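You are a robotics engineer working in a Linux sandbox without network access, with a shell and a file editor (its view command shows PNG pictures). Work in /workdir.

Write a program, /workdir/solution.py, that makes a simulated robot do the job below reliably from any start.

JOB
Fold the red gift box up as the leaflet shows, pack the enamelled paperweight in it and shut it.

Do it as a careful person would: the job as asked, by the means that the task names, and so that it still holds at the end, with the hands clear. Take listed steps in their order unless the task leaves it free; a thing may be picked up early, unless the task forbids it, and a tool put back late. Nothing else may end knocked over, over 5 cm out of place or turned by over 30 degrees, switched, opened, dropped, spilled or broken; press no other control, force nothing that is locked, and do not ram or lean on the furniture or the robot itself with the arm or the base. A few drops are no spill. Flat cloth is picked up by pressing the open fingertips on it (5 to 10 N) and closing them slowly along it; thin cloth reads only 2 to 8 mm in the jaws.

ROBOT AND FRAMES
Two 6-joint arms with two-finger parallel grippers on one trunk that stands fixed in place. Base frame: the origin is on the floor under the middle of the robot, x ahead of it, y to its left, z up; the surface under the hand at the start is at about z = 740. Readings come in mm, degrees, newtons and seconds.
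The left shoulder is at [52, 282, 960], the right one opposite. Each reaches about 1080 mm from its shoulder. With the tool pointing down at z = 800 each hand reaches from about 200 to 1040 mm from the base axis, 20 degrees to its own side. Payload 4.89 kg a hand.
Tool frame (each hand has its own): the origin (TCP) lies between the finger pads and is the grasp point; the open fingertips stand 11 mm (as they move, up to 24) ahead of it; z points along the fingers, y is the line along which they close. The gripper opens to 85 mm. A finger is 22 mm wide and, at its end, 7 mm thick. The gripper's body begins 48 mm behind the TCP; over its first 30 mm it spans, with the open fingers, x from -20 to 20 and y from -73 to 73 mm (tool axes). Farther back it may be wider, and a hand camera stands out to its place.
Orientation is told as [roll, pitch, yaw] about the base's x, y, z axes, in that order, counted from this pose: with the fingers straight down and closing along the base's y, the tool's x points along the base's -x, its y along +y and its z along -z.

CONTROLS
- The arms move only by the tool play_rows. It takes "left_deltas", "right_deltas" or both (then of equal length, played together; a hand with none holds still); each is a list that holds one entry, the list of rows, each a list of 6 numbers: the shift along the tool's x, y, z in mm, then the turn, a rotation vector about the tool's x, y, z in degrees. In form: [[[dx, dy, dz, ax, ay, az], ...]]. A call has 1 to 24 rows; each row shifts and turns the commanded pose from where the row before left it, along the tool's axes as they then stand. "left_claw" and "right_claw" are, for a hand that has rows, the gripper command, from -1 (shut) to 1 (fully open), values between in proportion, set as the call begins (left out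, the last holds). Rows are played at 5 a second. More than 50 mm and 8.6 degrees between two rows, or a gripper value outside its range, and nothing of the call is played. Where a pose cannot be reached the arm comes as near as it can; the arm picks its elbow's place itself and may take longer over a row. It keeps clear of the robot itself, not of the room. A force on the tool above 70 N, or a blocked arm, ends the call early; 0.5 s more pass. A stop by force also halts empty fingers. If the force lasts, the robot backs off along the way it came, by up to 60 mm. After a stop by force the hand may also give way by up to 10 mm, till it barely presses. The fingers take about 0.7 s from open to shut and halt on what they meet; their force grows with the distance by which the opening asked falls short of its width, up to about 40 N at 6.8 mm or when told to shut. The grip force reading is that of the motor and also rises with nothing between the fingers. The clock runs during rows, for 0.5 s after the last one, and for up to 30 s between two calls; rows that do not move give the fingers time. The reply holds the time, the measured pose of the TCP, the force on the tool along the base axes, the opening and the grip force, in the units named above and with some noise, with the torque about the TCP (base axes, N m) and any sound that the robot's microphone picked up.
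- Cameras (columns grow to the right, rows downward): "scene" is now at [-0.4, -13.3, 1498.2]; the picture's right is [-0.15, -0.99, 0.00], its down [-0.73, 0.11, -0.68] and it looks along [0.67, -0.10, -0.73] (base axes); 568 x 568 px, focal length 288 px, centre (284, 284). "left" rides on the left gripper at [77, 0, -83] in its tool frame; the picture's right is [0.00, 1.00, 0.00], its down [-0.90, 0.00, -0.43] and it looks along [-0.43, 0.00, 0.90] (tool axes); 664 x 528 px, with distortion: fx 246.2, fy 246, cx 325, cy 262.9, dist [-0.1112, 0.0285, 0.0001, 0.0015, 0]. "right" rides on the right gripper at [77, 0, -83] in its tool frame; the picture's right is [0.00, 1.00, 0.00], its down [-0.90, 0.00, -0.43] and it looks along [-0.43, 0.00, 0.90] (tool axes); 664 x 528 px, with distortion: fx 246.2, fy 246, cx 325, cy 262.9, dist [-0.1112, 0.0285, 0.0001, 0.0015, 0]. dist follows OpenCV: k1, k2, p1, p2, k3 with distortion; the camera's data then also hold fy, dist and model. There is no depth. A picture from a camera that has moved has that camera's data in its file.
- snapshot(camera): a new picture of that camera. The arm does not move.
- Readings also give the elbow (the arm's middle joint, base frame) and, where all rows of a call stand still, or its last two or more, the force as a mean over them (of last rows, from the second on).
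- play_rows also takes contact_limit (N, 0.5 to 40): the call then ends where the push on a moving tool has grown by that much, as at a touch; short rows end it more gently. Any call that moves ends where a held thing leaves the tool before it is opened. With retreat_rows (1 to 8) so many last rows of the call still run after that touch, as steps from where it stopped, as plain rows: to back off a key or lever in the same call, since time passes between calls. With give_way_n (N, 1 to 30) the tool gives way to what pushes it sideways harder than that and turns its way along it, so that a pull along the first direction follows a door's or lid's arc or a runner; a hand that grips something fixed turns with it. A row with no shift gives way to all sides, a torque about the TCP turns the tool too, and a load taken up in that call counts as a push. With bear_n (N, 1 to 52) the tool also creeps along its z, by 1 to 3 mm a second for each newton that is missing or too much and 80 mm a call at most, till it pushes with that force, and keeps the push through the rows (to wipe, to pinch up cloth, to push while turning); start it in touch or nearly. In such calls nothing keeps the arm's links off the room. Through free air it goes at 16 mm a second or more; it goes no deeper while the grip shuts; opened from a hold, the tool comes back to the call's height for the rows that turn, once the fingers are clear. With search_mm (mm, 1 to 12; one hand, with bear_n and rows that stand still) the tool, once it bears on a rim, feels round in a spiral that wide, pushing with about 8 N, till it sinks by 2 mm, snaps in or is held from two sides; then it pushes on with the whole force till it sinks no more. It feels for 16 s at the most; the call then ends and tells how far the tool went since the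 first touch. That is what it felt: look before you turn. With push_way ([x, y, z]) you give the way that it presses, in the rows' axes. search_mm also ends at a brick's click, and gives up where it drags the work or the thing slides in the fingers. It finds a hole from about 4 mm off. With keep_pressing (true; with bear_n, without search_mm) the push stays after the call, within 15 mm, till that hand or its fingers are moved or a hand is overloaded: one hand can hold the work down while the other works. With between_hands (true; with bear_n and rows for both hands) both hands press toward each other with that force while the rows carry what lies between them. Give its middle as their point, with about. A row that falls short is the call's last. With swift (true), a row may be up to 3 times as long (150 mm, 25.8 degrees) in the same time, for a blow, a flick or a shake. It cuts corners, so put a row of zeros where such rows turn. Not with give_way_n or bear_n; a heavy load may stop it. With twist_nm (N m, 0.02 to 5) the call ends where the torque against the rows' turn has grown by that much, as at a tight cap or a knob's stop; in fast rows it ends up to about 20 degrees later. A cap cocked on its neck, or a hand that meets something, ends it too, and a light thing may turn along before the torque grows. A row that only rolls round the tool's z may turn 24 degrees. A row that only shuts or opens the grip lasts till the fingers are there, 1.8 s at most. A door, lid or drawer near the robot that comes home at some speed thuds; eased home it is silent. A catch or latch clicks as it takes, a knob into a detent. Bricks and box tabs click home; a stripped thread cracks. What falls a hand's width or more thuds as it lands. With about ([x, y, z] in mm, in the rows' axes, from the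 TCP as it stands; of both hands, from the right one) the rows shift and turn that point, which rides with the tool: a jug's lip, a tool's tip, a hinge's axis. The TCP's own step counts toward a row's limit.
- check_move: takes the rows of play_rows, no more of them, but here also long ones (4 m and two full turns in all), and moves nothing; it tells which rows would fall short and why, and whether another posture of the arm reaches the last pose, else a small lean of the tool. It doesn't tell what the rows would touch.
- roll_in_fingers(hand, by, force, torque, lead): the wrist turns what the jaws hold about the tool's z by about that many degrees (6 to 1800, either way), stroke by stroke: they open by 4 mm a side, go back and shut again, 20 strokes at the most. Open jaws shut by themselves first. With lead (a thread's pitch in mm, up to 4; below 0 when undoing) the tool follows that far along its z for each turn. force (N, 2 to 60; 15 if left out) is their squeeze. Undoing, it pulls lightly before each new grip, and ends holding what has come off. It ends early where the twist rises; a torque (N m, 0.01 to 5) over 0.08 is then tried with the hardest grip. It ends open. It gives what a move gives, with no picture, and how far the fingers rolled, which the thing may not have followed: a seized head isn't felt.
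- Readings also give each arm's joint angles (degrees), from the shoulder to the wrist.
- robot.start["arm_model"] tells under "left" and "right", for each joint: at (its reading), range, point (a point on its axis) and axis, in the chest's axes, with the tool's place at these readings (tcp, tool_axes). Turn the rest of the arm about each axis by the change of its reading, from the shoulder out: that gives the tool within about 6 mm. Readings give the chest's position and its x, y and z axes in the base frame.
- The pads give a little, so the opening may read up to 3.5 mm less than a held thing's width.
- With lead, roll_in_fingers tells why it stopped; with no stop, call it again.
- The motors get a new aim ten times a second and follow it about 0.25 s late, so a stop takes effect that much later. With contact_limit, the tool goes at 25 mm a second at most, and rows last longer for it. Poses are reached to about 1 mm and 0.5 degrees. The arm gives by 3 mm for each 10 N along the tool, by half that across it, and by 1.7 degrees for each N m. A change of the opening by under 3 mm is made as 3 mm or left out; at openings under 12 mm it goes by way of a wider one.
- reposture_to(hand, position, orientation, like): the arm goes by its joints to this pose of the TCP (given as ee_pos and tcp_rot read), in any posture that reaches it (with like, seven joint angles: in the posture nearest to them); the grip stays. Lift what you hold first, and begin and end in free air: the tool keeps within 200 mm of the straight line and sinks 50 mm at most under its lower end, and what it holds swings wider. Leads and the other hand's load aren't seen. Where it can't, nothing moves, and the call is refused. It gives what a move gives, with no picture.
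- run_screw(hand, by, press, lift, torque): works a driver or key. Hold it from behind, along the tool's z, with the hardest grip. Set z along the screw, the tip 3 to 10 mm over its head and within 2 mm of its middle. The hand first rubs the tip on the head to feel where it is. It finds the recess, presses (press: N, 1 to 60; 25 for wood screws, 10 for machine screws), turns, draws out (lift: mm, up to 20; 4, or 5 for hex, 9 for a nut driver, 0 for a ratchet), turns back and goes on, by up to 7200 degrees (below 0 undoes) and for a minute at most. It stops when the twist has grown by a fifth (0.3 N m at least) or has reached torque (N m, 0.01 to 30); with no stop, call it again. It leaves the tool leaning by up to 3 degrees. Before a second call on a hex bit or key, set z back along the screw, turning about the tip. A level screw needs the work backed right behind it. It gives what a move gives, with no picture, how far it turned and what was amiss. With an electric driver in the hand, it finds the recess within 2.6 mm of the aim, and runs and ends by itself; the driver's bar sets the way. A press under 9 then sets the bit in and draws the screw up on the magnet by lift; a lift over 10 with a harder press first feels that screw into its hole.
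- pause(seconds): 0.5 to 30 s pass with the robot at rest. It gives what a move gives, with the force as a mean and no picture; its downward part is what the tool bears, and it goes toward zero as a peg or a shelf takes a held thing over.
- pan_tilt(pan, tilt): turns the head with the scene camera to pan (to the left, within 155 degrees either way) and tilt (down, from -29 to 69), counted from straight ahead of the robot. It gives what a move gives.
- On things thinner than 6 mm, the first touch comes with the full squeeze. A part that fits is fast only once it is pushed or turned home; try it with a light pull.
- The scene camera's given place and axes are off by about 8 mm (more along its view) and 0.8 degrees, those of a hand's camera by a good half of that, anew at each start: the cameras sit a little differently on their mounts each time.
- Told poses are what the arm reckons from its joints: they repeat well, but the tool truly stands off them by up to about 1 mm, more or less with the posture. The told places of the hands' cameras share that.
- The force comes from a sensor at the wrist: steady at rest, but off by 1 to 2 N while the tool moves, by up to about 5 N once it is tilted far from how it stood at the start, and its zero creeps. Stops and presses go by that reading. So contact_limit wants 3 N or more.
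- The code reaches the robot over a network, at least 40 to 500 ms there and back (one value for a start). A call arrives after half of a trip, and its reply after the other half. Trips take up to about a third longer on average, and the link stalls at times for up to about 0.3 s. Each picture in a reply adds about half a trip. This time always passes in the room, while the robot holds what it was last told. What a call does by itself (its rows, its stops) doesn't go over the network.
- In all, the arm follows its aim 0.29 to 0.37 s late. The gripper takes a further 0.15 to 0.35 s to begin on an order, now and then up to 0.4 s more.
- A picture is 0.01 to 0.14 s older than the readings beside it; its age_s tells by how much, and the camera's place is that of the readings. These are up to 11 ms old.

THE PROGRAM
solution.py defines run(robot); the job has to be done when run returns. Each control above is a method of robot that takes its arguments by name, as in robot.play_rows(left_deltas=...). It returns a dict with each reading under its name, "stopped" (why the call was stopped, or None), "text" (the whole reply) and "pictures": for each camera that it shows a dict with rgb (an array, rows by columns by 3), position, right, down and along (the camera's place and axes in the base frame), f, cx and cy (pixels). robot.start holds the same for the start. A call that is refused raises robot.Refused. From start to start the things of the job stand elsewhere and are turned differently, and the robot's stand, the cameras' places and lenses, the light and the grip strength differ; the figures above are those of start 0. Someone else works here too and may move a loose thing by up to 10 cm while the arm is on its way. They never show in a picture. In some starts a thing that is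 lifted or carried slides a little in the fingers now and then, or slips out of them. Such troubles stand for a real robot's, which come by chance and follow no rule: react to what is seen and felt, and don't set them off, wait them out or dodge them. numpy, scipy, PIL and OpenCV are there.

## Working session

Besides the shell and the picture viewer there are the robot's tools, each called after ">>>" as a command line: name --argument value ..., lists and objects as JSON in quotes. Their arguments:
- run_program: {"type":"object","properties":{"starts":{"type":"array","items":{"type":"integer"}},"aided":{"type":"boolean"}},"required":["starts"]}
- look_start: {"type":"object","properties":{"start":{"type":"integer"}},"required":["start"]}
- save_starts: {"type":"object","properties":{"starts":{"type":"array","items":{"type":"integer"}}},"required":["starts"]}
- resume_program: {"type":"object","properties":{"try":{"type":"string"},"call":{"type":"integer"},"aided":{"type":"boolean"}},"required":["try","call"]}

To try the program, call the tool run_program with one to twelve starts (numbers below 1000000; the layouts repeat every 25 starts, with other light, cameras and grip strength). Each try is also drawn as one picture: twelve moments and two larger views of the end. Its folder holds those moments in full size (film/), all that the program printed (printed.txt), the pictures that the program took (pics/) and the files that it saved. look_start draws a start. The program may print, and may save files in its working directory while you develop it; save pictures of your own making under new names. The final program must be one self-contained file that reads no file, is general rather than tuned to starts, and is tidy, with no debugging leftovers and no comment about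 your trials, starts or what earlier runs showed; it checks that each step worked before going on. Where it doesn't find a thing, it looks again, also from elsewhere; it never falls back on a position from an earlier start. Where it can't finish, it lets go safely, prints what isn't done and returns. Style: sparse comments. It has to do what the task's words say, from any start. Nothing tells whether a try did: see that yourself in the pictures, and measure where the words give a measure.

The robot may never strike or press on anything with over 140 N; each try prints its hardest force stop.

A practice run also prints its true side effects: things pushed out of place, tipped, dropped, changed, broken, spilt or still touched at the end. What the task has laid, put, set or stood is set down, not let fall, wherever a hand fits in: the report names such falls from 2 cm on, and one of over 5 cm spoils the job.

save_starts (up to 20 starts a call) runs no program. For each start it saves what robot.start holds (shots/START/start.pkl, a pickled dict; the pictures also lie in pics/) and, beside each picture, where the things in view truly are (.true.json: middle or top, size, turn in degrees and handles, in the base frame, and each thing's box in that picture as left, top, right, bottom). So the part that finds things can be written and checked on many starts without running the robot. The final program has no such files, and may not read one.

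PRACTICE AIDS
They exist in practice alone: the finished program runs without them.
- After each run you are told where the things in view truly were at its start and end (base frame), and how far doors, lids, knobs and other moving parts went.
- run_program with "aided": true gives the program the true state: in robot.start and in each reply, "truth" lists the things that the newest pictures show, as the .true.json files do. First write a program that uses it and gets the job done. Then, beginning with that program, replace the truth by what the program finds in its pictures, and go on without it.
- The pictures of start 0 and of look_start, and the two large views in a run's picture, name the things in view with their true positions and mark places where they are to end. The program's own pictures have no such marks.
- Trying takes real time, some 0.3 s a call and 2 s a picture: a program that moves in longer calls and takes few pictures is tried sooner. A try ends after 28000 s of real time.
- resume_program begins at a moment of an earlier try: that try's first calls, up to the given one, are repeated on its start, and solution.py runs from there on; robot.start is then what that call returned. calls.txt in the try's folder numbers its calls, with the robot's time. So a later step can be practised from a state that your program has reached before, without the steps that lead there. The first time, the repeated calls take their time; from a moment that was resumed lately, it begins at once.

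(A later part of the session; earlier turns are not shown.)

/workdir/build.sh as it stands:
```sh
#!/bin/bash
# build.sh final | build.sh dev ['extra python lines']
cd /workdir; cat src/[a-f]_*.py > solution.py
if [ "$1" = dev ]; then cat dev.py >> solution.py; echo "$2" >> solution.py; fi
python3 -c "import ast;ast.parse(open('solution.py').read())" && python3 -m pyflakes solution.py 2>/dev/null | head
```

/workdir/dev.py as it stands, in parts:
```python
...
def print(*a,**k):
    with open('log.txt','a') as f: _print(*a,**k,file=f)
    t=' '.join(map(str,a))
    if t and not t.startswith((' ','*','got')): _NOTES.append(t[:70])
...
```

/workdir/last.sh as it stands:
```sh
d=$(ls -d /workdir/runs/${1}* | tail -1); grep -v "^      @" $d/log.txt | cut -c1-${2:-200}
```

```bash
cd /workdir && sed -n 300,325p runs/091_start112/calls.txt | cut -c1-160; cat runs/091_start112/pics/297_scene.json | head -c 600; echo; ./last.sh 092_start112 200 | head -40
```

```text
300 530.2 s play_rows
301 530.5 s snapshot
302 532.1 s play_rows
303 534.8 s play_rows
304 535.1 s check_move
305 536.9 s play_rows
306 537.2 s check_move
307 539.3 s play_rows
308 540.6 s play_rows
309 540.8 s check_move
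310 544.1 s play_rows
311 544.4 s check_move
312 547.0 s play_rows
313 547.3 s snapshot
314 547.8 s check_move
315 550.5 s play_rows
316 550.7 s snapshot
317 551.7 s check_move
318 555.4 s play_rows
319 555.6 s snapshot
320 557.1 s play_rows
321 559.9 s play_rows
322 561.2 s play_rows
323 562.7 s play_rows
324 564.4 s play_rows
325 564.6 s check_move
{"position": [-18.4, -26.2, 1481.0], "right": [-0.3615, -0.9324, 0.0], "down": [-0.8036, 0.3116, -0.5071], "along": [0.4728, -0.1833, -0.8619], "f": 267.2, "cx": 284.0, "cy": 284.0, "age_s": 0.1}
   weight scene upright 0 [ 424. -211.] (array([-0.2, -5.5]), 0)
   calib {'scene': [2.6, 1.6, -18.5, 0.1, 0.5, 0.5], 'left': [0.2, -2.2, -10.2, 0.2, -0.1, 0.6], 'right': [-1.6, -1.0, -1.2, -0.2, -0.6, 0.6]} err[-0.5 -0.9]-0.3 edge 195
* find [0.0-48] box[392.   4.]17 est  | true 
* side- [48.4-109] box[394.   4.]16 est s-=88 | true s-=88 fe-=-17 be-=-17
     r35:174/0.98 d3 err[ 0.  -3.6]-0.5 ; l43:157/0.98 d2 err[ 0.6 -1.3]-0.5 ; l60:123/1.00 d1 err[ 0.1 -0.6]-0.6
* side+ [109.1-178] box[392.   6.]17 est s+=87 | true s+=87 fe+=-13 be+=-13 s-=88 fe-=-17 be-=-17
     r68:168/1.00 d2 err[-1.9 -1.4]-0.7 ; l76:138/0.99 d4 err[-1.3  1.5]-0.3 ; l95:113/0.99 d1 err[-0.9  1.1]-0.3
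* front ear+ [177.5-223] box[393.   4.]17 est s+=74 fe+=92 | true s+=78 fe+=91 be+=-13 s-=88 fe-=-17 be-=-17
     l103:168/0.99 d2 err[-0.7 -0.3]-0.5 ; r111:95/0.98 d1 err[-0.   0.3]-0.4 ; r119:157/0.99 d1 err[-0.1 -0.6]-0.5
* front ear- [223.3-249] box[394.   3.]17 est s-=78 fe-=93 | true s+=78 fe+=91 be+=-13 s-=78 fe-=92 be-=-17
     r122:88/0.98 d2 err[ 0.2 -2.6]-0.6 ; r130:136/1.00 d1 err[ 0.1 -1.6]-0.5
* back ear+ [249.2-309] box[392.   6.]17 est s+=87 be+=90 | true s+=88 fe+=91 be+=90 s-=78 fe-=92 be-=-17
     r138:178/0.95 d2 err[ 0.9 -3.6]-0.5 ; l146:98/0.84 d5 err[-1.5  0.9]-0.2 ; l154:185/0.99 d1 err[-1.1  0.4]-0.4 ; l162:108/0.97 d1 err[-1.1  1.3]-0.1
* back ear- [309.3-347] box[394.   4.]17 est s-=90 be-=92 | true s+=88 fe+=91 be+=90 s-=89 fe-=92 be-=91
     l165:116/0.97 d3 err[-0.2 -1. ]-0.4 ; l173:171/0.99 d1 err[-0.8 -0. ]-0.5 ; l181:134/0.99 d1 err[ 0.1 -0.6]-0.6
   heard: click, click [443]
* front wall [346.6-446] box[394.   3.]16 est fw=90 | true fw=89 wt=84 iw=95 s+=90 fe+=90 be+=90 s-=90 fe-=90 be-=91
     l188:149/0.98 d1 err[-0.1  0.4]-0.5 ; r195:104/0.84 d4 err[ 1.3 -2.8]-0.3 ; r233:97/0.96 d3 err[-0.2 -1. ]-0.6
* back wall [446.0-493] box[392.   6.]16 est bw=41 | true fw=89 wt=84 iw=95 bw=42 s+=90 fe+=90 be+=90 s-=90 fe-=90 be-=90
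     l241:125/0.99 d1 err[ 0.3 -1. ]-0.7 ; l257:69/0.96 d6 err[-2.4 -1.4]-0.7 bw+3 l+0
   STOP stopped in row 7 (left hand): the held thing left the tool; the commanded pose is now the measured one
* wing+ [493.2-562] box[394.  13.]17 est s+=90 w+=90 | true fw=89 wt=84 iw=95 bw=40 fl=1 s+=90 fe+=90 be+=89 w+=91 s-=90 fe-=90 be-=90
     r262:155/0.97 d3 err[-0.7 -3. ]-0.5 bw-2 l+2 ; l271:95/0.88 d10 err[1.  4.4]0.6 bw+2 l-2
Traceback (most recent call last):
  File "solution.py", line 1694, in run
    try: _run(_Robot(robot))
         ~~~~^^^^^^^^^^^^^^^
  File "solution.py", line 1562, in run
    job.do(task)
    ~~~~~~^^^^^^
  File "solution.py", line 1652, in do
    try: _do(self,task)
         ~~~^^^^^^^^^^^
  File "solution.py", line 843, in do
    {'side': self.fold_side, 'front ear': self.fold_ear, 'back ear': self.fold_ear, 'front wall': self.roll_front,
    ~~~~~~~~~~~~~~~~~~~~~~~~~~~~~~~~~~~~~~~~~~~~~~~~~~~~~~~~~~~~~~~~~~~~~~~~~~~~~~~~~~~~~~~~~~~~~~~~~~~~~~~~~~~~~~
```

```bash
cd /workdir && ./build.sh dev "RESUME='/workdir/runs/092_start112/state_front_wall_347.pkl'
def init2(self,robot):
    init(self,robot); self.arms.aim={h:self.arms.measured(h) for h in SIGN}; self.pin=None; _J[0]=self; self.margin+=15; self.survey()
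Job.__init__=init2"
```

```text
(no output)
```

>>> resume_program --try "091_start112" --call 295 --aided true

```text
start 112: the program ran to its end; ended at 1159 s after 356 calls; force stops 0; side effects: none; picture: runs/093_start112/film.png
truly, at the start (base frame, mm): red gift box middle [392.0, 5.0, 741.0], turned 17.0 degrees; enamelled paperweight middle [424.0, -205.0, 751.0], turned -6.0 degrees; red gift box inside top [392.0, 6.0, 743.0], turned 17.0 degrees; box leaflet middle [702.0, 27.0, 873.0], turned -109.0 degrees; red gift box right back ear middle [477.0, 113.0, 741.0], turned to 0.0 degrees (shut 90.0, open 0.0); red gift box right side middle [500.0, 39.0, 741.0], turned to 0.0 degrees (shut 90.0, open 0.0); red gift box right lid wing middle [444.0, 182.0, 741.0], turned to 0.0 degrees (shut 90.0, open 0.0); red gift box right front ear middle [524.0, -38.0, 741.0], turned to -0.0 degrees (shut 90.0, open 0.0); red gift box inner wall middle [430.0, -117.0, 741.0], turned to -0.0 degrees (shut 90.0, open 0.0); red gift box back wall middle [369.0, 80.0, 741.0], turned to -0.0 degrees (shut 90.0, open 0.0); red gift box wall top middle [423.0, -94.0, 741.0], turned to -0.0 degrees (shut 90.0, open 0.0); red gift box lid middle [347.0, 149.0, 741.0], turned to -0.0 degrees (shut 90.0, open 0.0); red gift box front wall middle [416.0, -70.0, 741.0], turned to -0.0 degrees (shut 90.0, open 0.0); red gift box lid flap middle [327.0, 215.0, 741.0], turned to 0.0 degrees (shut 90.0, open 0.0)
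truly, at the end (base frame, mm): red gift box middle [456.0, 327.0, 741.0], turned -2.0 degrees; enamelled paperweight middle [459.0, 326.0, 754.0], turned -2.0 degrees; red gift box inside top [456.0, 328.0, 743.0], turned -2.0 degrees; red gift box lid middle [456.0, 334.0, 785.0], turned to 92.0 degrees (shut 90.0, open 0.0); red gift box wall top middle [454.0, 273.0, 785.0], turned to 81.8 degrees (shut 90.0, open 0.0); red gift box left lid wing middle [371.0, 334.0, 770.0], turned to 95.5 degrees (shut 90.0, open 0.0); red gift box back wall middle [458.0, 384.0, 763.0], turned to 87.0 degrees (shut 90.0, open 0.0); red gift box left back ear middle [390.0, 382.0, 763.0], turned to 89.3 degrees (shut 90.0, open 0.0); red gift box lid flap middle [454.0, 281.0, 769.0], turned to 87.3 degrees (shut 90.0, open 0.0); red gift box left side middle [364.0, 330.0, 763.0], turned to 89.9 degrees (shut 90.0, open 0.0); red gift box inner wall middle [454.0, 277.0, 764.0], turned to 97.2 degrees (shut 90.0, open 0.0); red gift box right back ear middle [525.0, 378.0, 763.0], turned to 89.3 degrees (shut 90.0, open 0.0); red gift box left front ear middle [390.0, 275.0, 763.0], turned to 89.5 degrees (shut 90.0, open 0.0); red gift box front wall middle [454.0, 270.0, 763.0], turned to 89.4 degrees (shut 90.0, open 0.0); red gift box right lid wing middle [542.0, 328.0, 770.0], turned to 92.5 degrees (shut 90.0, open 0.0); red gift box right side middle [547.0, 324.0, 763.0], turned to 89.8 degrees (shut 90.0, open 0.0)
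truly, parts that move: red gift box right back ear turns from 90 (shut) to 0 (open) degrees: 0 at the start, -27.9 to 155 on the way, 89.3 at the end; red gift box right side turns from 90 (shut) to 0 (open) degrees: 0 at the start, 0 to 146.4 on the way, 89.8 at the end; red gift box right lid wing turns from 90 (shut) to 0 (open) degrees: 0 at the start, -0.1 to 161.4 on the way, 92.5 at the end; red gift box right front ear turns from 90 (shut) to 0 (open) degrees: -0 at the start, -27.9 to 156.7 on the way, 90 at the end; red gift box inner wall turns from 90 (shut) to 0 (open) degrees: -0 at the start, -0.8 to 108.7 on the way, 97.2 at the end; red gift box back wall turns from 90 (shut) to 0 (open) degrees: -0 at the start, -0.1 to 90.7 on the way, 87 at the end; red gift box wall top turns from 90 (shut) to 0 (open) degrees: -0 at the start, -0.4 to 98.6 on the way, 81.8 at the end; red gift box lid turns from 90 (shut) to 0 (open) degrees: -0 at the start, -4.7 to 92 on the way, 92 at the end
pack: the box has moved | pack: something is in the way of the paperweight
fw=89 wt=82 iw=97 bw=87 l=92 fl=87 s+=90 fe+=90 be+=89 w+=92 s-=90 fe-=90 be-=89 w-=96
```

```bash
cd /workdir && ./last.sh 093_start112 260 | head -60; grep -n "pack\|weight" runs/093_start112/log.txt | head -40
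```

```text
   weight scene upright 0 [ 503. -195.] (array([ 0.8, -4.7]), 1)
   survey [394.   3.] 17 err[-0.5 -1.2]-0.6
   carry [394.   3.]17 -> [520. 280.]0       @10 l [ 93.2  -0.6 129.9] F[-0.2  0.3  0.8] w30 
got [521. 282.]-0
   heard: click, click [647]
* front wall [532.6-650] box[523. 281.]-0 est fw=90 | true fw=89 wt=82 iw=98 s+=90 fe+=90 be+=90 s-=90 fe-=90 be-=91
     l11:133/0.98 d1 err[-0.7 -0.2]-0.6 ; l21:133/0.96 d3 err[-0.2 -0.4]-0.6 ; l24:150/0.97 d1 err[ 0.4 -0.3]-0.6 ; r32:102/0.92 d3 err[ 2.7 -2.2]-0.5 ; r65:91/0.89 d2 err[ 1.1 -1.3]-0.3
* back wall [649.8-699] box[523. 281.]-1 est bw=42 | true fw=89 wt=82 iw=97 bw=43 s+=90 fe+=90 be+=89 s-=90 fe-=90 be-=90 w-=1
     l73:127/0.99 d0 err[ 1.1 -1.4]-0.4 ; l90:75/1.00 d3 err[-0.7 -2.5]-1.2 bw+2 l+0
   STOP stopped in row 5 (left hand): the held thing left the tool; the commanded pose is now the measured one
   STOP stopped in row 5 (left hand): the held thing left the tool; the commanded pose is now the measured one
* wing+ [698.8-769] box[526. 288.]-1 est s+=90 w+=99 | true fw=89 wt=82 iw=97 bw=42 fl=1 s+=90 fe+=90 be+=89 w+=94 s-=90 fe-=90 be-=90 w-=1
     r95:180/0.97 d1 err[-0.6 -2.7]-0.8 bw-3 l+2 ; l104:98/0.87 d9 err[1.7 4.3]-0.0 bw+0 l+0 ; l126:133/0.88 d2 err[-0.1  4. ]-0.7 bw-1 l+2
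   STOP stopped in row 4 (left hand): the held thing left the tool; the commanded pose is now the measured one
* wing- [769.2-820] box[528. 285.]-3 est s-=90 w-=98 | true fw=89 wt=82 iw=97 bw=42 fl=1 s+=90 fe+=90 be+=89 w+=94 s-=90 fe-=90 be-=90 w-=97
     l130:196/0.96 d5 err[ 1.6 -0.2]-1.0 bw-4 l+6 ; l151:140/0.90 d4 err[1.  1.3]-0.9 bw-4 l+6
* flap [820.5-852] box[526. 282.]-2 est bw=36 l=2 fl=57 | true fw=89 wt=82 iw=97 bw=39 l=1 fl=57 s+=90 fe+=90 be+=89 w+=94 s-=90 fe-=90 be-=90 w-=97
     l154:131/0.87 d3 err[-0.5  2.6]-0.3 bw-4 l+6 ; l168:49/1.00 d5 err[-1.4 -1.7]-1.2 bw-1 l+5
   weight right None 0 None 
   weight scene upright 0 [ 503. -195.] (array([ 0.8, -4.7]), 1)
   weight right upright 0 [ 503. -192.] (array([ 1. , -1.7]), 0)
   weight right upright 0 [ 505. -191.] (array([ 3.1, -0.9]), 0)
   weight right upright 0 [ 505. -191.] (array([ 3.1, -0.9]), 0)
   weight right upright 0 [ 505. -191.] (array([ 3.1, -0.9]), 0)
* pack [852.5-910] box[525. 296.]4 est  | true fw=89 wt=82 iw=97 bw=39 fl=57 s+=90 fe+=90 be+=89 w+=94 s-=90 fe-=90 be-=90 w-=97
     r173:129/0.98 d3 err[ 1.3 -1.8]0.1 bw+4 l-5 ; r207:104/0.90 d28 err[ 0.6 -2.2]-0.6 bw+3 l-2
pack: the box has moved
   survey [525. 297.] 4 err[ 0.2 -1.3]-1.0
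   weight right upright 2 [520. 138.] (array([ 0.8, -1.7]), -2)
   weight right upright 2 [518. 139.] (array([-1.1, -0.6]), -2)
   weight right upright 2 [519. 139.] (array([-0.1, -0.6]), -2)
   weight right upright 2 [520. 139.] (array([ 0.9, -0.7]), -2)
* pack [921.5-967] box[525. 297.]4 est  | true fw=89 wt=82 iw=97 bw=40 fl=57 s+=90 fe+=90 be+=89 w+=94 s-=90 fe-=90 be-=90 w-=97
     r219:119/0.96 d1 err[ 0.6 -1.7]-0.6 bw+5 l-5
pack: something is in the way of the paperweight
   survey [510. 409.] 30 err[ 0.5 -0.8]-1.0
   carry [510. 409.]30 -> [456. 330.]0       @255 l [ 90.7   0.1 179.2] F[ 0.5 -0.1  0.7] w30 
got [457. 332.]-1
   weight right upright 2 [516. 135.] (array([-1.8, -3. ]), -2)
   weight right upright 2 [516. 137.] (array([-1.6, -1. ]), -2)
   weight right upright 2 [518. 138.] (array([ 0.5, -0.2]), -1)
   weight right upright 2 [518. 138.] (array([ 0.5, -0.2]), -1)
   weight right upright 0 [453. 187.] (array([-2.7, -1.9]), -1)
   weight right upright 0 [454. 188.] (array([-1.7, -0.9]), -1)
   weight right upright 0 [454. 188.] (array([-1.7, -0.9]), -1)
   weight right upright 0 [454. 188.] (array([-1.7, -0.9]), -1)
   weight right upright 0 [461. 331.] (array([1.4, 0.4]), -1)
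* pack [980.8-1076] box[456. 331.]-1 est  | true fw=89 wt=82 iw=97 bw=40 fl=57 s+=90 fe+=90 be+=89 w+=94 s-=90 fe-=90 be-=90 w-=97
     l256:115/0.91 d1 err[-0.5 -0.1]-0.9 bw-1 l+2 ; l266:112/0.88 d4 err[ 0.1 -0.1]-1.0 bw+0 l+0 ; r271:130/0.99 d3 err[ 0.6 -1.7]-0.5 bw+5 l-6 ; r293:129/0.97 d1 err[ 0.4 -2.3]-0.4 bw+5 l-5 ; r314:124/0.99 d1 err[-0.  -1.9]-0.6 bw+5 l-5
* shut [1076.3-1151] box[457. 324.]-2 est bw=85 l=93 | true fw=89 wt=82 iw=97 bw=87 l=92 fl=87 s+=90 fe+=90 be+=89 w+=92 s-=90 fe-=90 be-=89 w-=96
     r317:135/0.91 d1 err[-0.  -2.6]-0.8 bw+2 l-5 ; l325:134/0.93 d5 err[-0.6  0.8]-1.5 bw-3 l+3 ; r352:84/0.91 d11 err[ 1.4 -2.8]-0.4 bw-49 l-89
4:   weight scene upright 0 [ 503. -195.] (array([ 0.8, -4.7]), 1)
127:   weight right None 0 None 
130:   weight scene upright 0 [ 503. -195.] (array([ 0.8, -4.7]), 1)
132:   weight right upright 0 [ 503. -192.] (array([ 1. , -1.7]), 0)
136:   weight right upright 0 [ 505. -191.] (array([ 3.1, -0.9]), 0)
138:   weight right upright 0 [ 505. -191.] (array([ 3.1, -0.9]), 0)
140:   weight right upright 0 [ 505. -191.] (array([ 3.1, -0.9]), 0)
153:* pack [852.5-910] box[525. 296.]4 est  | true fw=89 wt=82 iw=97 bw=39 fl=57 s+=90 fe+=90 be+=89 w+=94 s-=90 fe-=90 be-=90 w-=97
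155:pack: the box has moved
162:   weight right upright 2 [520. 138.] (array([ 0.8, -1.7]), -2)
166:   weight right upright 2 [518. 139.] (array([-1.1, -0.6]), -2)
168:   weight right upright 2 [519. 139.] (array([-0.1, -0.6]), -2)
170:   weight right upright 2 [520. 139.] (array([ 0.9, -0.7]), -2)
184:* pack [921.5-967] box[525. 297.]4 est  | true fw=89 wt=82 iw=97 bw=40 fl=57 s+=90 fe+=90 be+=89 w+=94 s-=90 fe-=90 be-=90 w-=97
186:pack: something is in the way of the paperweight
202:   weight right upright 2 [516. 135.] (array([-1.8, -3. ]), -2)
206:   weight right upright 2 [516. 137.] (array([-1.6, -1. ]), -2)
208:   weight right upright 2 [518. 138.] (array([ 0.5, -0.2]), -1)
210:   weight right upright 2 [518. 138.] (array([ 0.5, -0.2]), -1)
221:   weight right upright 0 [453. 187.] (array([-2.7, -1.9]), -1)
224:   weight right upright 0 [454. 188.] (array([-1.7, -0.9]), -1)
226:   weight right upright 0 [454. 188.] (array([-1.7, -0.9]), -1)
228:   weight right upright 0 [454. 188.] (array([-1.7, -0.9]), -1)
239:   weight right upright 0 [461. 331.] (array([1.4, 0.4]), -1)
240:* pack [980.8-1076] box[456. 331.]-1 est  | true fw=89 wt=82 iw=97 bw=40 fl=57 s+=90 fe+=90 be+=89 w+=94 s-=90 fe-=90 be-=90 w-=97
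```

View /workdir/runs/093_start112/film.png

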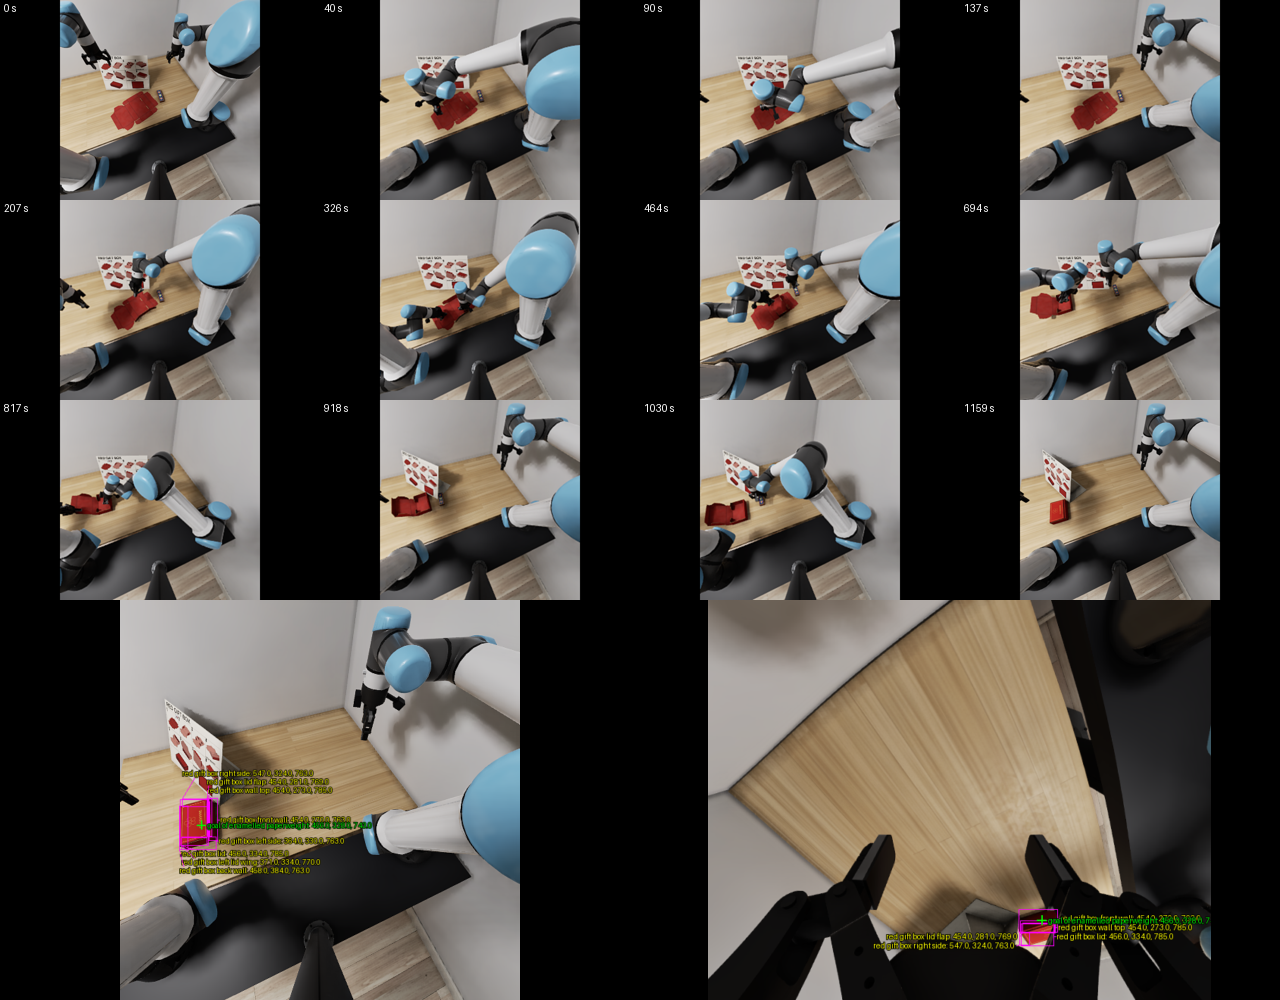

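```bash
cd /workdir && sed -n 127,200p runs/093_start112/log.txt | cut -c1-170; ls runs/093_start112/pics | grep scene; ls runs/093_start112/film; grep -n "BEAM\|^WALL\|^ASIDE\|^HOVER\|^TIP" src/a_geom.py src/b_vision.py
```

```text
   weight right None 0 None 
      @175 r [ -79.6 -652.7  290. ] F[ 0.2 -0.3 -0.2] w76 
      @177 l [-99.   85.8 289.8] F[0.7 0.1 0.3] w85 
   weight scene upright 0 [ 503. -195.] (array([ 0.8, -4.7]), 1)
      @180 r [ -61.  -478.1  300.5] F[ 0.4 -1.2 -1. ] w76 
   weight right upright 0 [ 503. -192.] (array([ 1. , -1.7]), 0)
      @183 l [-108.3  390.8  200.2] F[0.3 0.1 0.5] w85 
      @185 r [  -9.3 -473.2  180.1] F[ 0.2 -0.1 -0.2] w76 
      @186 r [  -8.5 -473.2  130.1] F[ 0.1 -0.5 -0.3] w76 
   weight right upright 0 [ 505. -191.] (array([ 3.1, -0.9]), 0)
      @188 r [  -8.4 -472.3   59.3] F[ 0.3 -0.1 -0.2] w76 
   weight right upright 0 [ 505. -191.] (array([ 3.1, -0.9]), 0)
      @190 r [  -7.3 -471.9   45.6] F[ 0.6 -0.1 -0.7] w76 
   weight right upright 0 [ 505. -191.] (array([ 3.1, -0.9]), 0)
      @192 r [  -7.2 -471.9   48.3] F[ 0.7 -0.6 -0.7] w64 
      @193 r [  -7.3 -471.9   48.2] F[ 0.7 -0.6 -0.6] w64 
      @194 r [  -7.3 -471.7    4. ] F[-0.5 -0.7 -0.7] w64 
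      @195 r [  -7.3 -471.6    4.2] F[ 0.1 -0.6 -0.9] w42 
      @197 r [  -0.4 -140.6   15. ] F[-0.2 -1.6 -2.7] w42 pw[519. 140. 762.]
      @198 r [   0.8 -141.2   14.1] F[ 0.6 -0.7 -4.2] w42 
      @199 r [   0.9 -140.9   12. ] F[ 0.  -1.  -3.2] w42 pw[520. 140. 759.]
      @200 r [   0.1 -140.4    7.6] F[-0.8 -0.3 -0.9] w42 pw[519. 141. 755.]
      @201 r [  -0.4 -140.9    7.4] F[-0.1  1.  -0.1] w57 
      @203 r [   0.8 -140.6  109.7] F[ 0.3 -0.6 -0.9] w57 pw[519. 140. 753.]
      @204 r [   0.8 -140.6  179.6] F[ 0.4 -0.2 -0.6] w57 
      @206 r [ -0.6 -40.1 179.2] F[ 0.1 -0.3 -0.2] w76 
* pack [852.5-910] box[525. 296.]4 est  | true fw=89 wt=82 iw=97 bw=39 fl=57 s+=90 fe+=90 be+=89 w+=94 s-=90 fe-=90 be-=90 w-=97
     r173:129/0.98 d3 err[ 1.3 -1.8]0.1 bw+4 l-5 ; r207:104/0.90 d28 err[ 0.6 -2.2]-0.6 bw+3 l-2
pack: the box has moved
      @209 r [-145.4 -656.2  291.4] F[ 0.6 -0.4 -0.8] w76 
      @211 l [-89.8  80.7 290.1] F[0.3 0.6 0.6] w85 
      @213 l [-43.9  47.7 210.5] F[0.3 0.2 0.4] w85 
   survey [525. 297.] 4 err[ 0.2 -1.3]-1.0
      @216 l [-72.7 339.1 199.1] F[ 0.5 -0.3  1.1] w85 
      @218 r [  0.6 -41.4 179.3] F[ 0.7 -0.7 -0.5] w76 
   weight right upright 2 [520. 138.] (array([ 0.8, -1.7]), -2)
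      @220 l [-65.1 399.8 200.7] F[0.4 0.1 0.7] w85 
      @222 r [ -17.1 -157.3  179.5] F[ 0.  -1.2 -0.1] w76 
      @223 r [ -16.6 -157.3  129.6] F[-0.2 -0.4 -0.4] w76 
   weight right upright 2 [518. 139.] (array([-1.1, -0.6]), -2)
      @225 r [ -18.8 -156.2   60.3] F[ 0.1 -1.  -0.5] w76 
   weight right upright 2 [519. 139.] (array([-0.1, -0.6]), -2)
      @227 r [ -18.7 -156.3   45.3] F[ 0.  -0.9 -0.5] w76 
   weight right upright 2 [520. 139.] (array([ 0.9, -0.7]), -2)
      @229 r [ -16.8 -157.    47.6] F[ 0.2 -0.6 -0.5] w64 
      @230 r [ -16.8 -157.    47.6] F[ 0.3 -0.6 -0.6] w64 
      @231 r [ -17.  -156.9    4.1] F[-0.1 -0.6  0.5] w64 
      @232 r [ -17.1 -156.9    4.2] F[ 0.7 -0.6 -0.5] w42 
      @234 r [ 1.3  0.8 42.9] F[ 1.5 -1.2  1.5] w42 bw=40 pw[526. 297. 792.]
      @235 r [ 0.6  0.5 35.8] F[ 0.2 -1.  -2.2] w42 pw[526. 297. 785.]
      @236 r [ 1.1  1.1 32.6] F[ 0.4 -0.6 -2.9] w42 pw[527. 298. 782.]
      @237 r [ 1.3  1.8 29.3] F[ 0.7 -0.9 -2.7] w42 pw[527. 299. 779.]
      @239 r [ -17.6 -156.9   16.6] F[1.2 1.2 1.8] w42 pw[520. 139. 766.]
      @240 r [ -18.4 -157.2   15.5] F[-0.1  0.2 -2.4] w42 
      @241 r [ -17.9 -157.4   13.3] F[-0.3 -0.6 -3.5] w42 pw[519. 138. 763.]
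      @242 r [ -17.8 -157.8    9.9] F[ 0.2 -0.1 -3.9] w42 pw[519. 138. 760.]
      @243 r [ -17.8 -157.2   11. ] F[-0.3 -0.7 -0.8] w57 pw[518. 138. 753.]
* pack [921.5-967] box[525. 297.]4 est  | true fw=89 wt=82 iw=97 bw=40 fl=57 s+=90 fe+=90 be+=89 w+=94 s-=90 fe-=90 be-=90 w-=97
     r219:119/0.96 d1 err[ 0.6 -1.7]-0.6 bw+5 l-5
pack: something is in the way of the paperweight
      @245 r [ -16.3 -158.6  180.8] F[ 0.5 -0.7 -1. ] w57 
      @247 r [-146.  -656.7  291.3] F[ 0.2 -0.4 -0.7] w57 
      @249 l [-90.4  80.5 289.2] F[0.7 0.7 0.7] w85 
      @252 l [-67.6 155.5 210.2] F[0.2 0.2 0.9] w85 
   survey [510. 409.] 30 err[ 0.5 -0.8]-1.0
   carry [510. 409.]30 -> [456. 330.]0       @255 l [ 90.7   0.1 179.2] F[ 0.5 -0.1  0.7] w30 
      @258 l [92.1 -0.  60.8] F[ 0.7 -0.   0.4] w30 
      @259 l [92.3 -0.3 14.5] F[0.9 0.3 1.2] w30 
      @260 l [92.1 -0.2 14.6] F[0.9 0.2 1.4] w3 
      @262 l [ -5.4 -86.9  15.5] F[1.  0.5 0.5] w3 
      @263 l [91.4 -0.4 16.2] F[0.8 0.4 0.2] w30 
      @265 l [ 91.3   0.4 180.6] F[0.8 0.3 0.4] w30 
got [457. 332.]-1
      @268 l [-34.4 332.6 200.1] F[0.8 0.4 0.7] w30 
343_scene.json
343_scene.png
525_scene.json
525_scene.png
560_scene.json
560_scene.png
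599_scene.json
599_scene.png
00_0s.png
01_40s.png
02_90s.png
03_137s.png
04_207s.png
05_326s.png
06_464s.png
07_694s.png
08_817s.png
09_918s.png
10_1030s.png
11_1159s.png
src/a_geom.py:14:TIP = 24.0      # shut fingertips ahead of the TCP
src/a_geom.py:16:HOVER = 130.0   # fingertip height for looking and travelling
src/a_geom.py:18:BEAM = 185.0    # the robot's own frame reaches this far ahead
src/a_geom.py:19:ASIDE = 370.0   # the hands park this far from the robot's middle
src/a_geom.py:20:WALL = -420.0   # a wrist farther right than this may bring its forearm against the wall
```

```bash
cd /workdir && python3 - <<'EOF'
from PIL import Image
d='runs/093_start112/pics/'
ims=[Image.open(d+f'{n}_scene.png').crop((60,120,420,400)).resize((720,560),Image.LANCZOS) for n in (343,525,560,599)]
o=Image.new('RGB',(1440,1120))
for i,im in enumerate(ims): o.paste(im,(720*(i%2),560*(i//2)))
o.save('tmp/a.png')
EOF
ls runs/093_start112/pics | sed -n '40,200p' | grep png | tr '\n' ' '
```

```text
534_right.png 536_right.png 538_right.png 554_right.png 560_scene.png 562_left.png 567_right.png 572_right.png 574_right.png 576_right.png 599_scene.png 602_left.png 605_left.png 615_left.png 620_right.png 625_right.png 627_right.png 629_right.png 643_right.png 647_right.png 649_right.png 651_right.png 664_right.png 667_right.png 676_left.png 689_right.png 704_right.png 
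```

View /workdir/tmp/a.png

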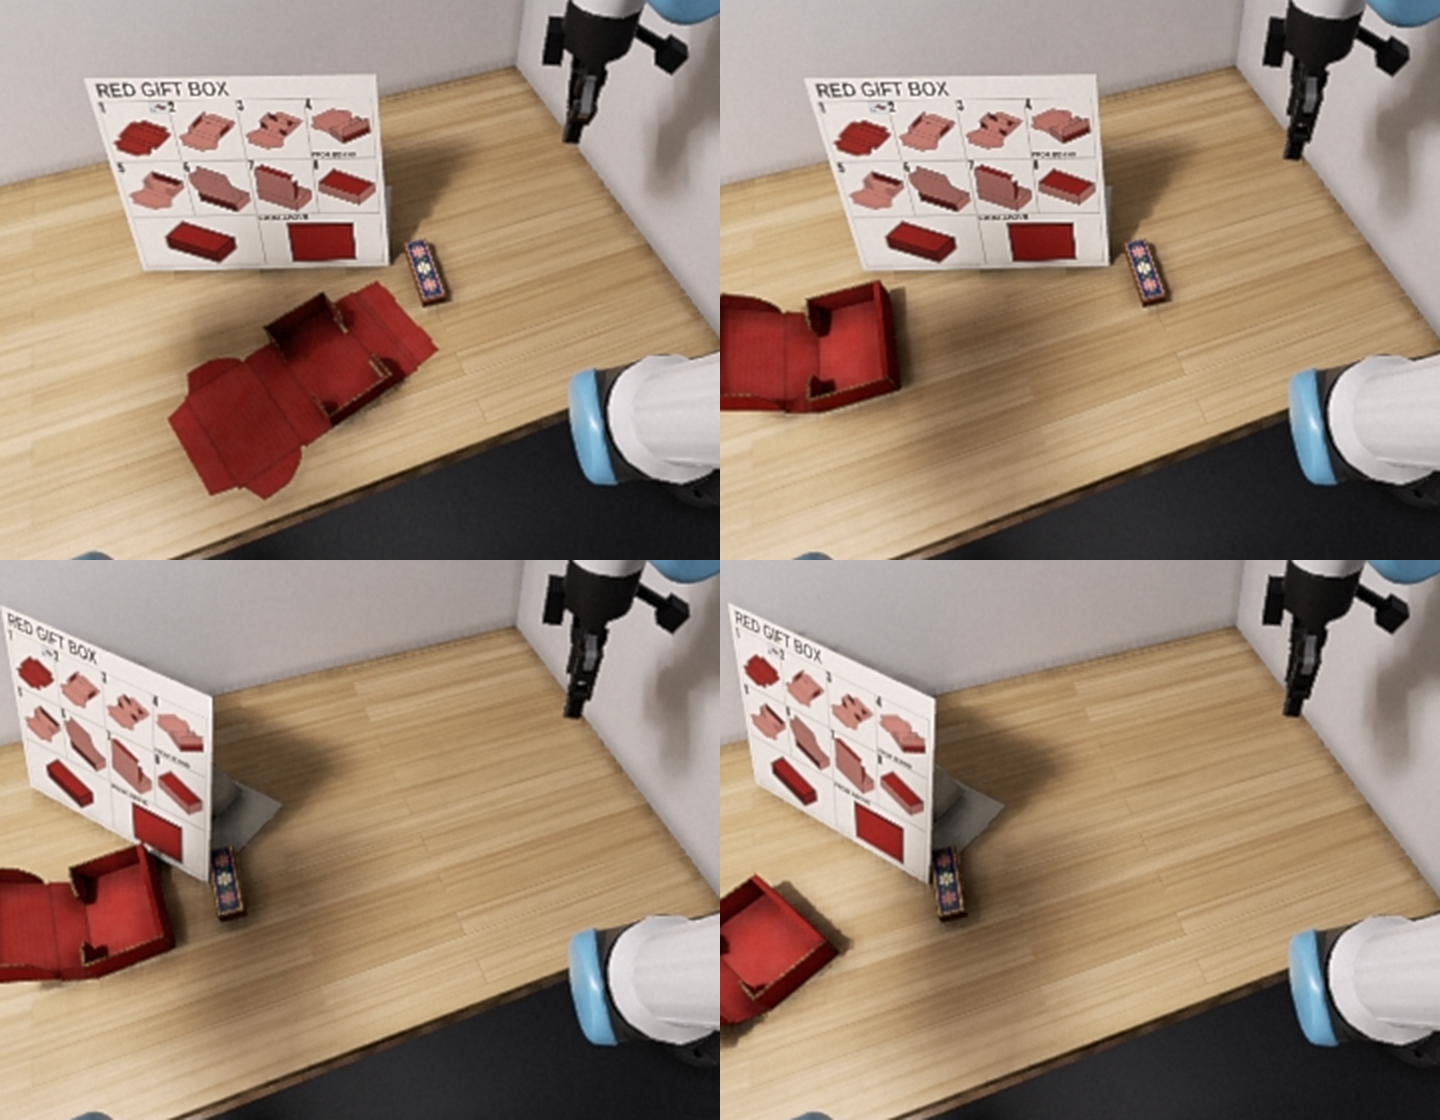

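```bash
cd /workdir && ls runs/091_start113; ls runs/091_start113/film; cat > tmp/leaf.py <<'EOF'
import sys,glob,numpy as np,cv2
from PIL import Image
# white-ish leaflet: compare first and last film frames inside the leaflet's outline by feature matching
def shift(d):
    fs=sorted(glob.glob(d+'/film/*.png'))
    a,b=[cv2.cvtColor(np.array(Image.open(f).convert('RGB')),cv2.COLOR_RGB2GRAY) for f in (fs[0],fs[-1])]
    return a,b
if __name__=='__main__':
    ds=sorted(sum((glob.glob(f'runs/{r}_*') for r in sys.argv[1:]),[]))
    W=300; o=Image.new('RGB',(W*6,W*((len(ds)+5)//6)))
    for i,d in enumerate(ds):
        a,b=shift(d)
        im=Image.fromarray(np.dstack([a,b,b])).crop((40,20,528,508)).resize((W,W),Image.LANCZOS)
        from PIL import ImageDraw
        ImageDraw.Draw(im).text((4,4),d[5:],fill=(255,255,0))
        o.paste(im,(W*(i%6),W*(i//6)))
    o.save('tmp/a.png')
EOF
python3 tmp/leaf.py 090 091; python3 -c "
from PIL import Image; print(Image.open('/workdir/runs/091_start113/film/'+sorted(__import__('os').listdir('/workdir/runs/091_start113/film'))[0]).size)"
```

```text
calls.txt
film
film.png
pics
printed.txt
solution.py
00_0s.png
01_15s.png
02_55s.png
03_80s.png
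04_140s.png
05_176s.png
06_262s.png
07_325s.png
08_448s.png
09_563s.png
10_707s.png
11_765s.png
(640, 400)
```

View /workdir/tmp/a.png

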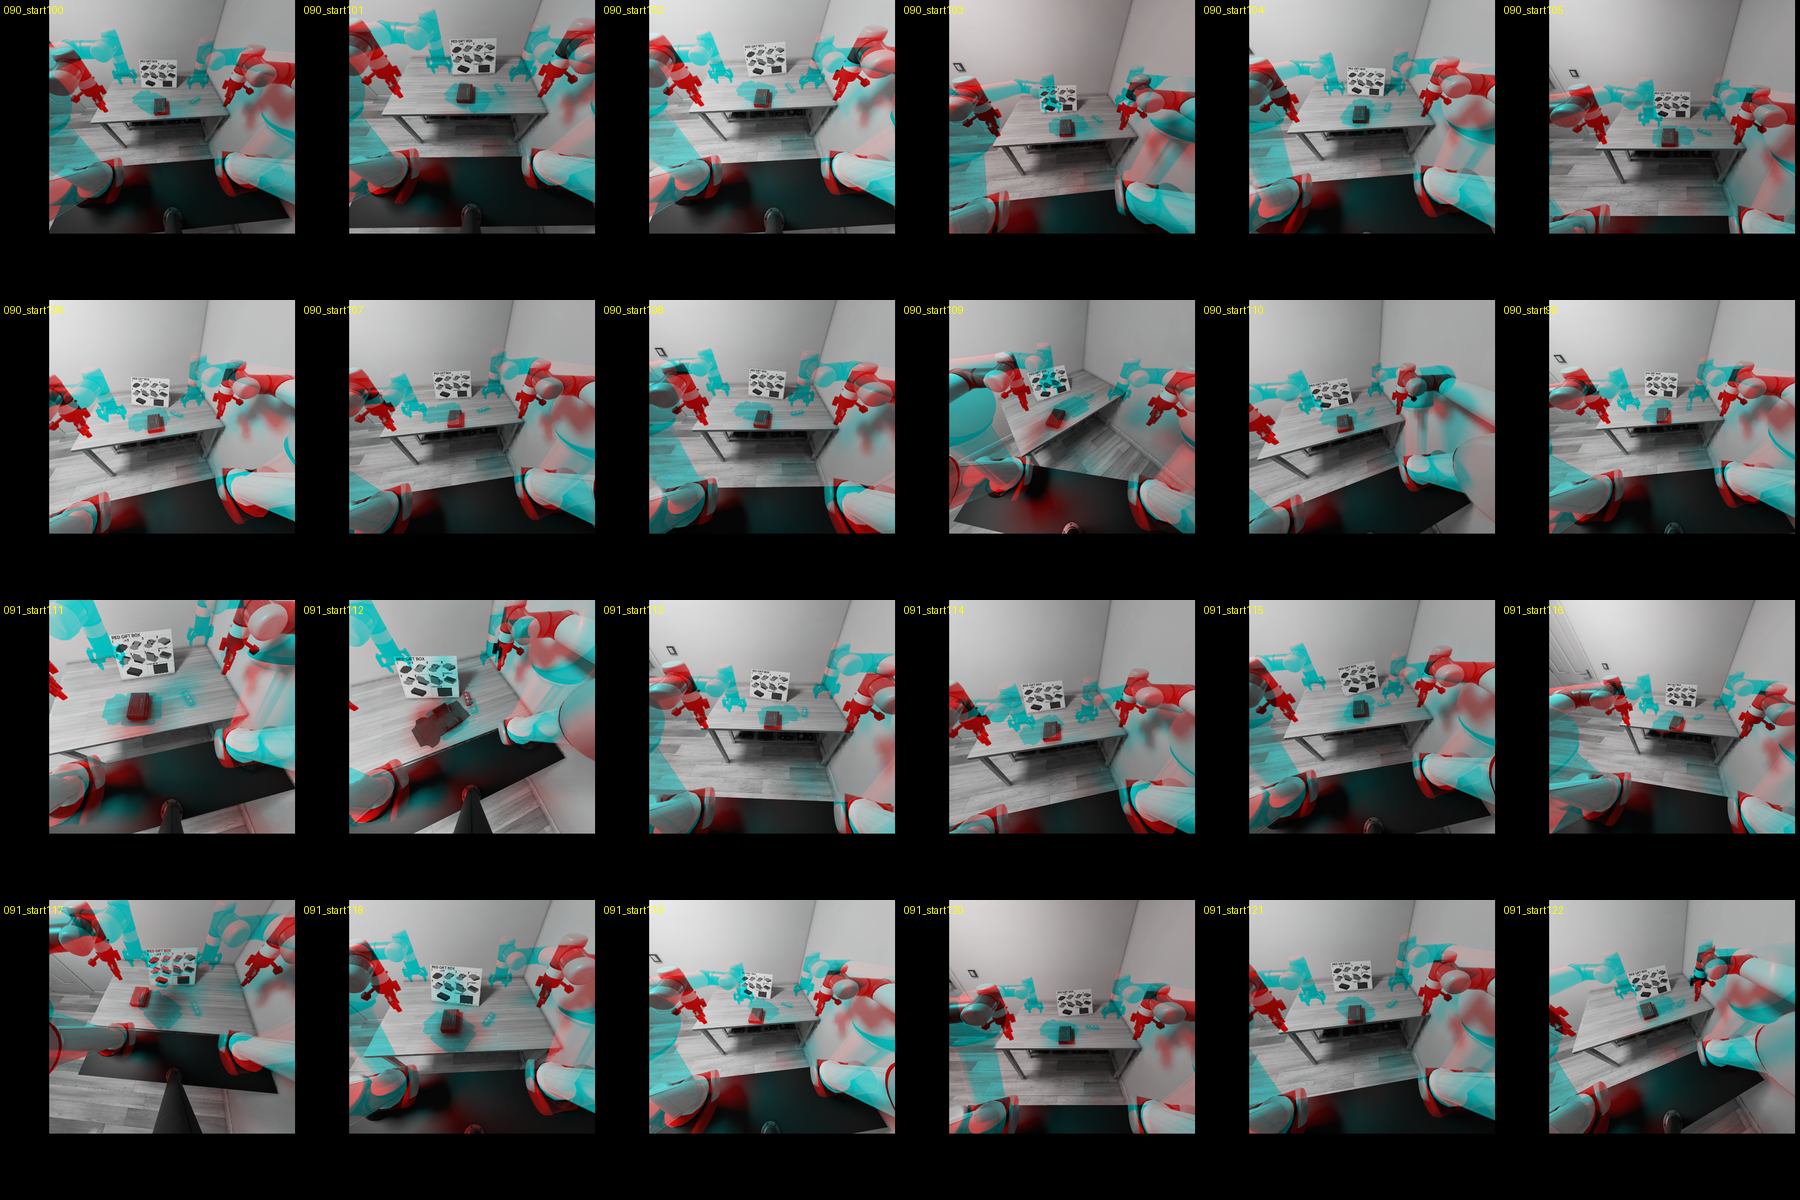

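```bash
cd /workdir && python3 - <<'EOF'
import glob
from PIL import Image
fs=sorted(glob.glob('runs/091_start117/film/*.png'))
o=Image.new('RGB',(1600,1200))
for i,f in enumerate(fs):
    o.paste(Image.open(f).crop((190,50,420,280)).resize((400,400),Image.LANCZOS),(400*(i%4),400*(i//4)))
o.save('tmp/b.png'); print(fs)
EOF
python3 tmp/leaf.py 088 089
```

```text
['runs/091_start117/film/00_0s.png', 'runs/091_start117/film/01_30s.png', 'runs/091_start117/film/02_70s.png', 'runs/091_start117/film/03_122s.png', 'runs/091_start117/film/04_176s.png', 'runs/091_start117/film/05_250s.png', 'runs/091_start117/film/06_354s.png', 'runs/091_start117/film/07_496s.png', 'runs/091_start117/film/08_648s.png', 'runs/091_start117/film/09_809s.png', 'runs/091_start117/film/10_928s.png', 'runs/091_start117/film/11_1040s.png']
```

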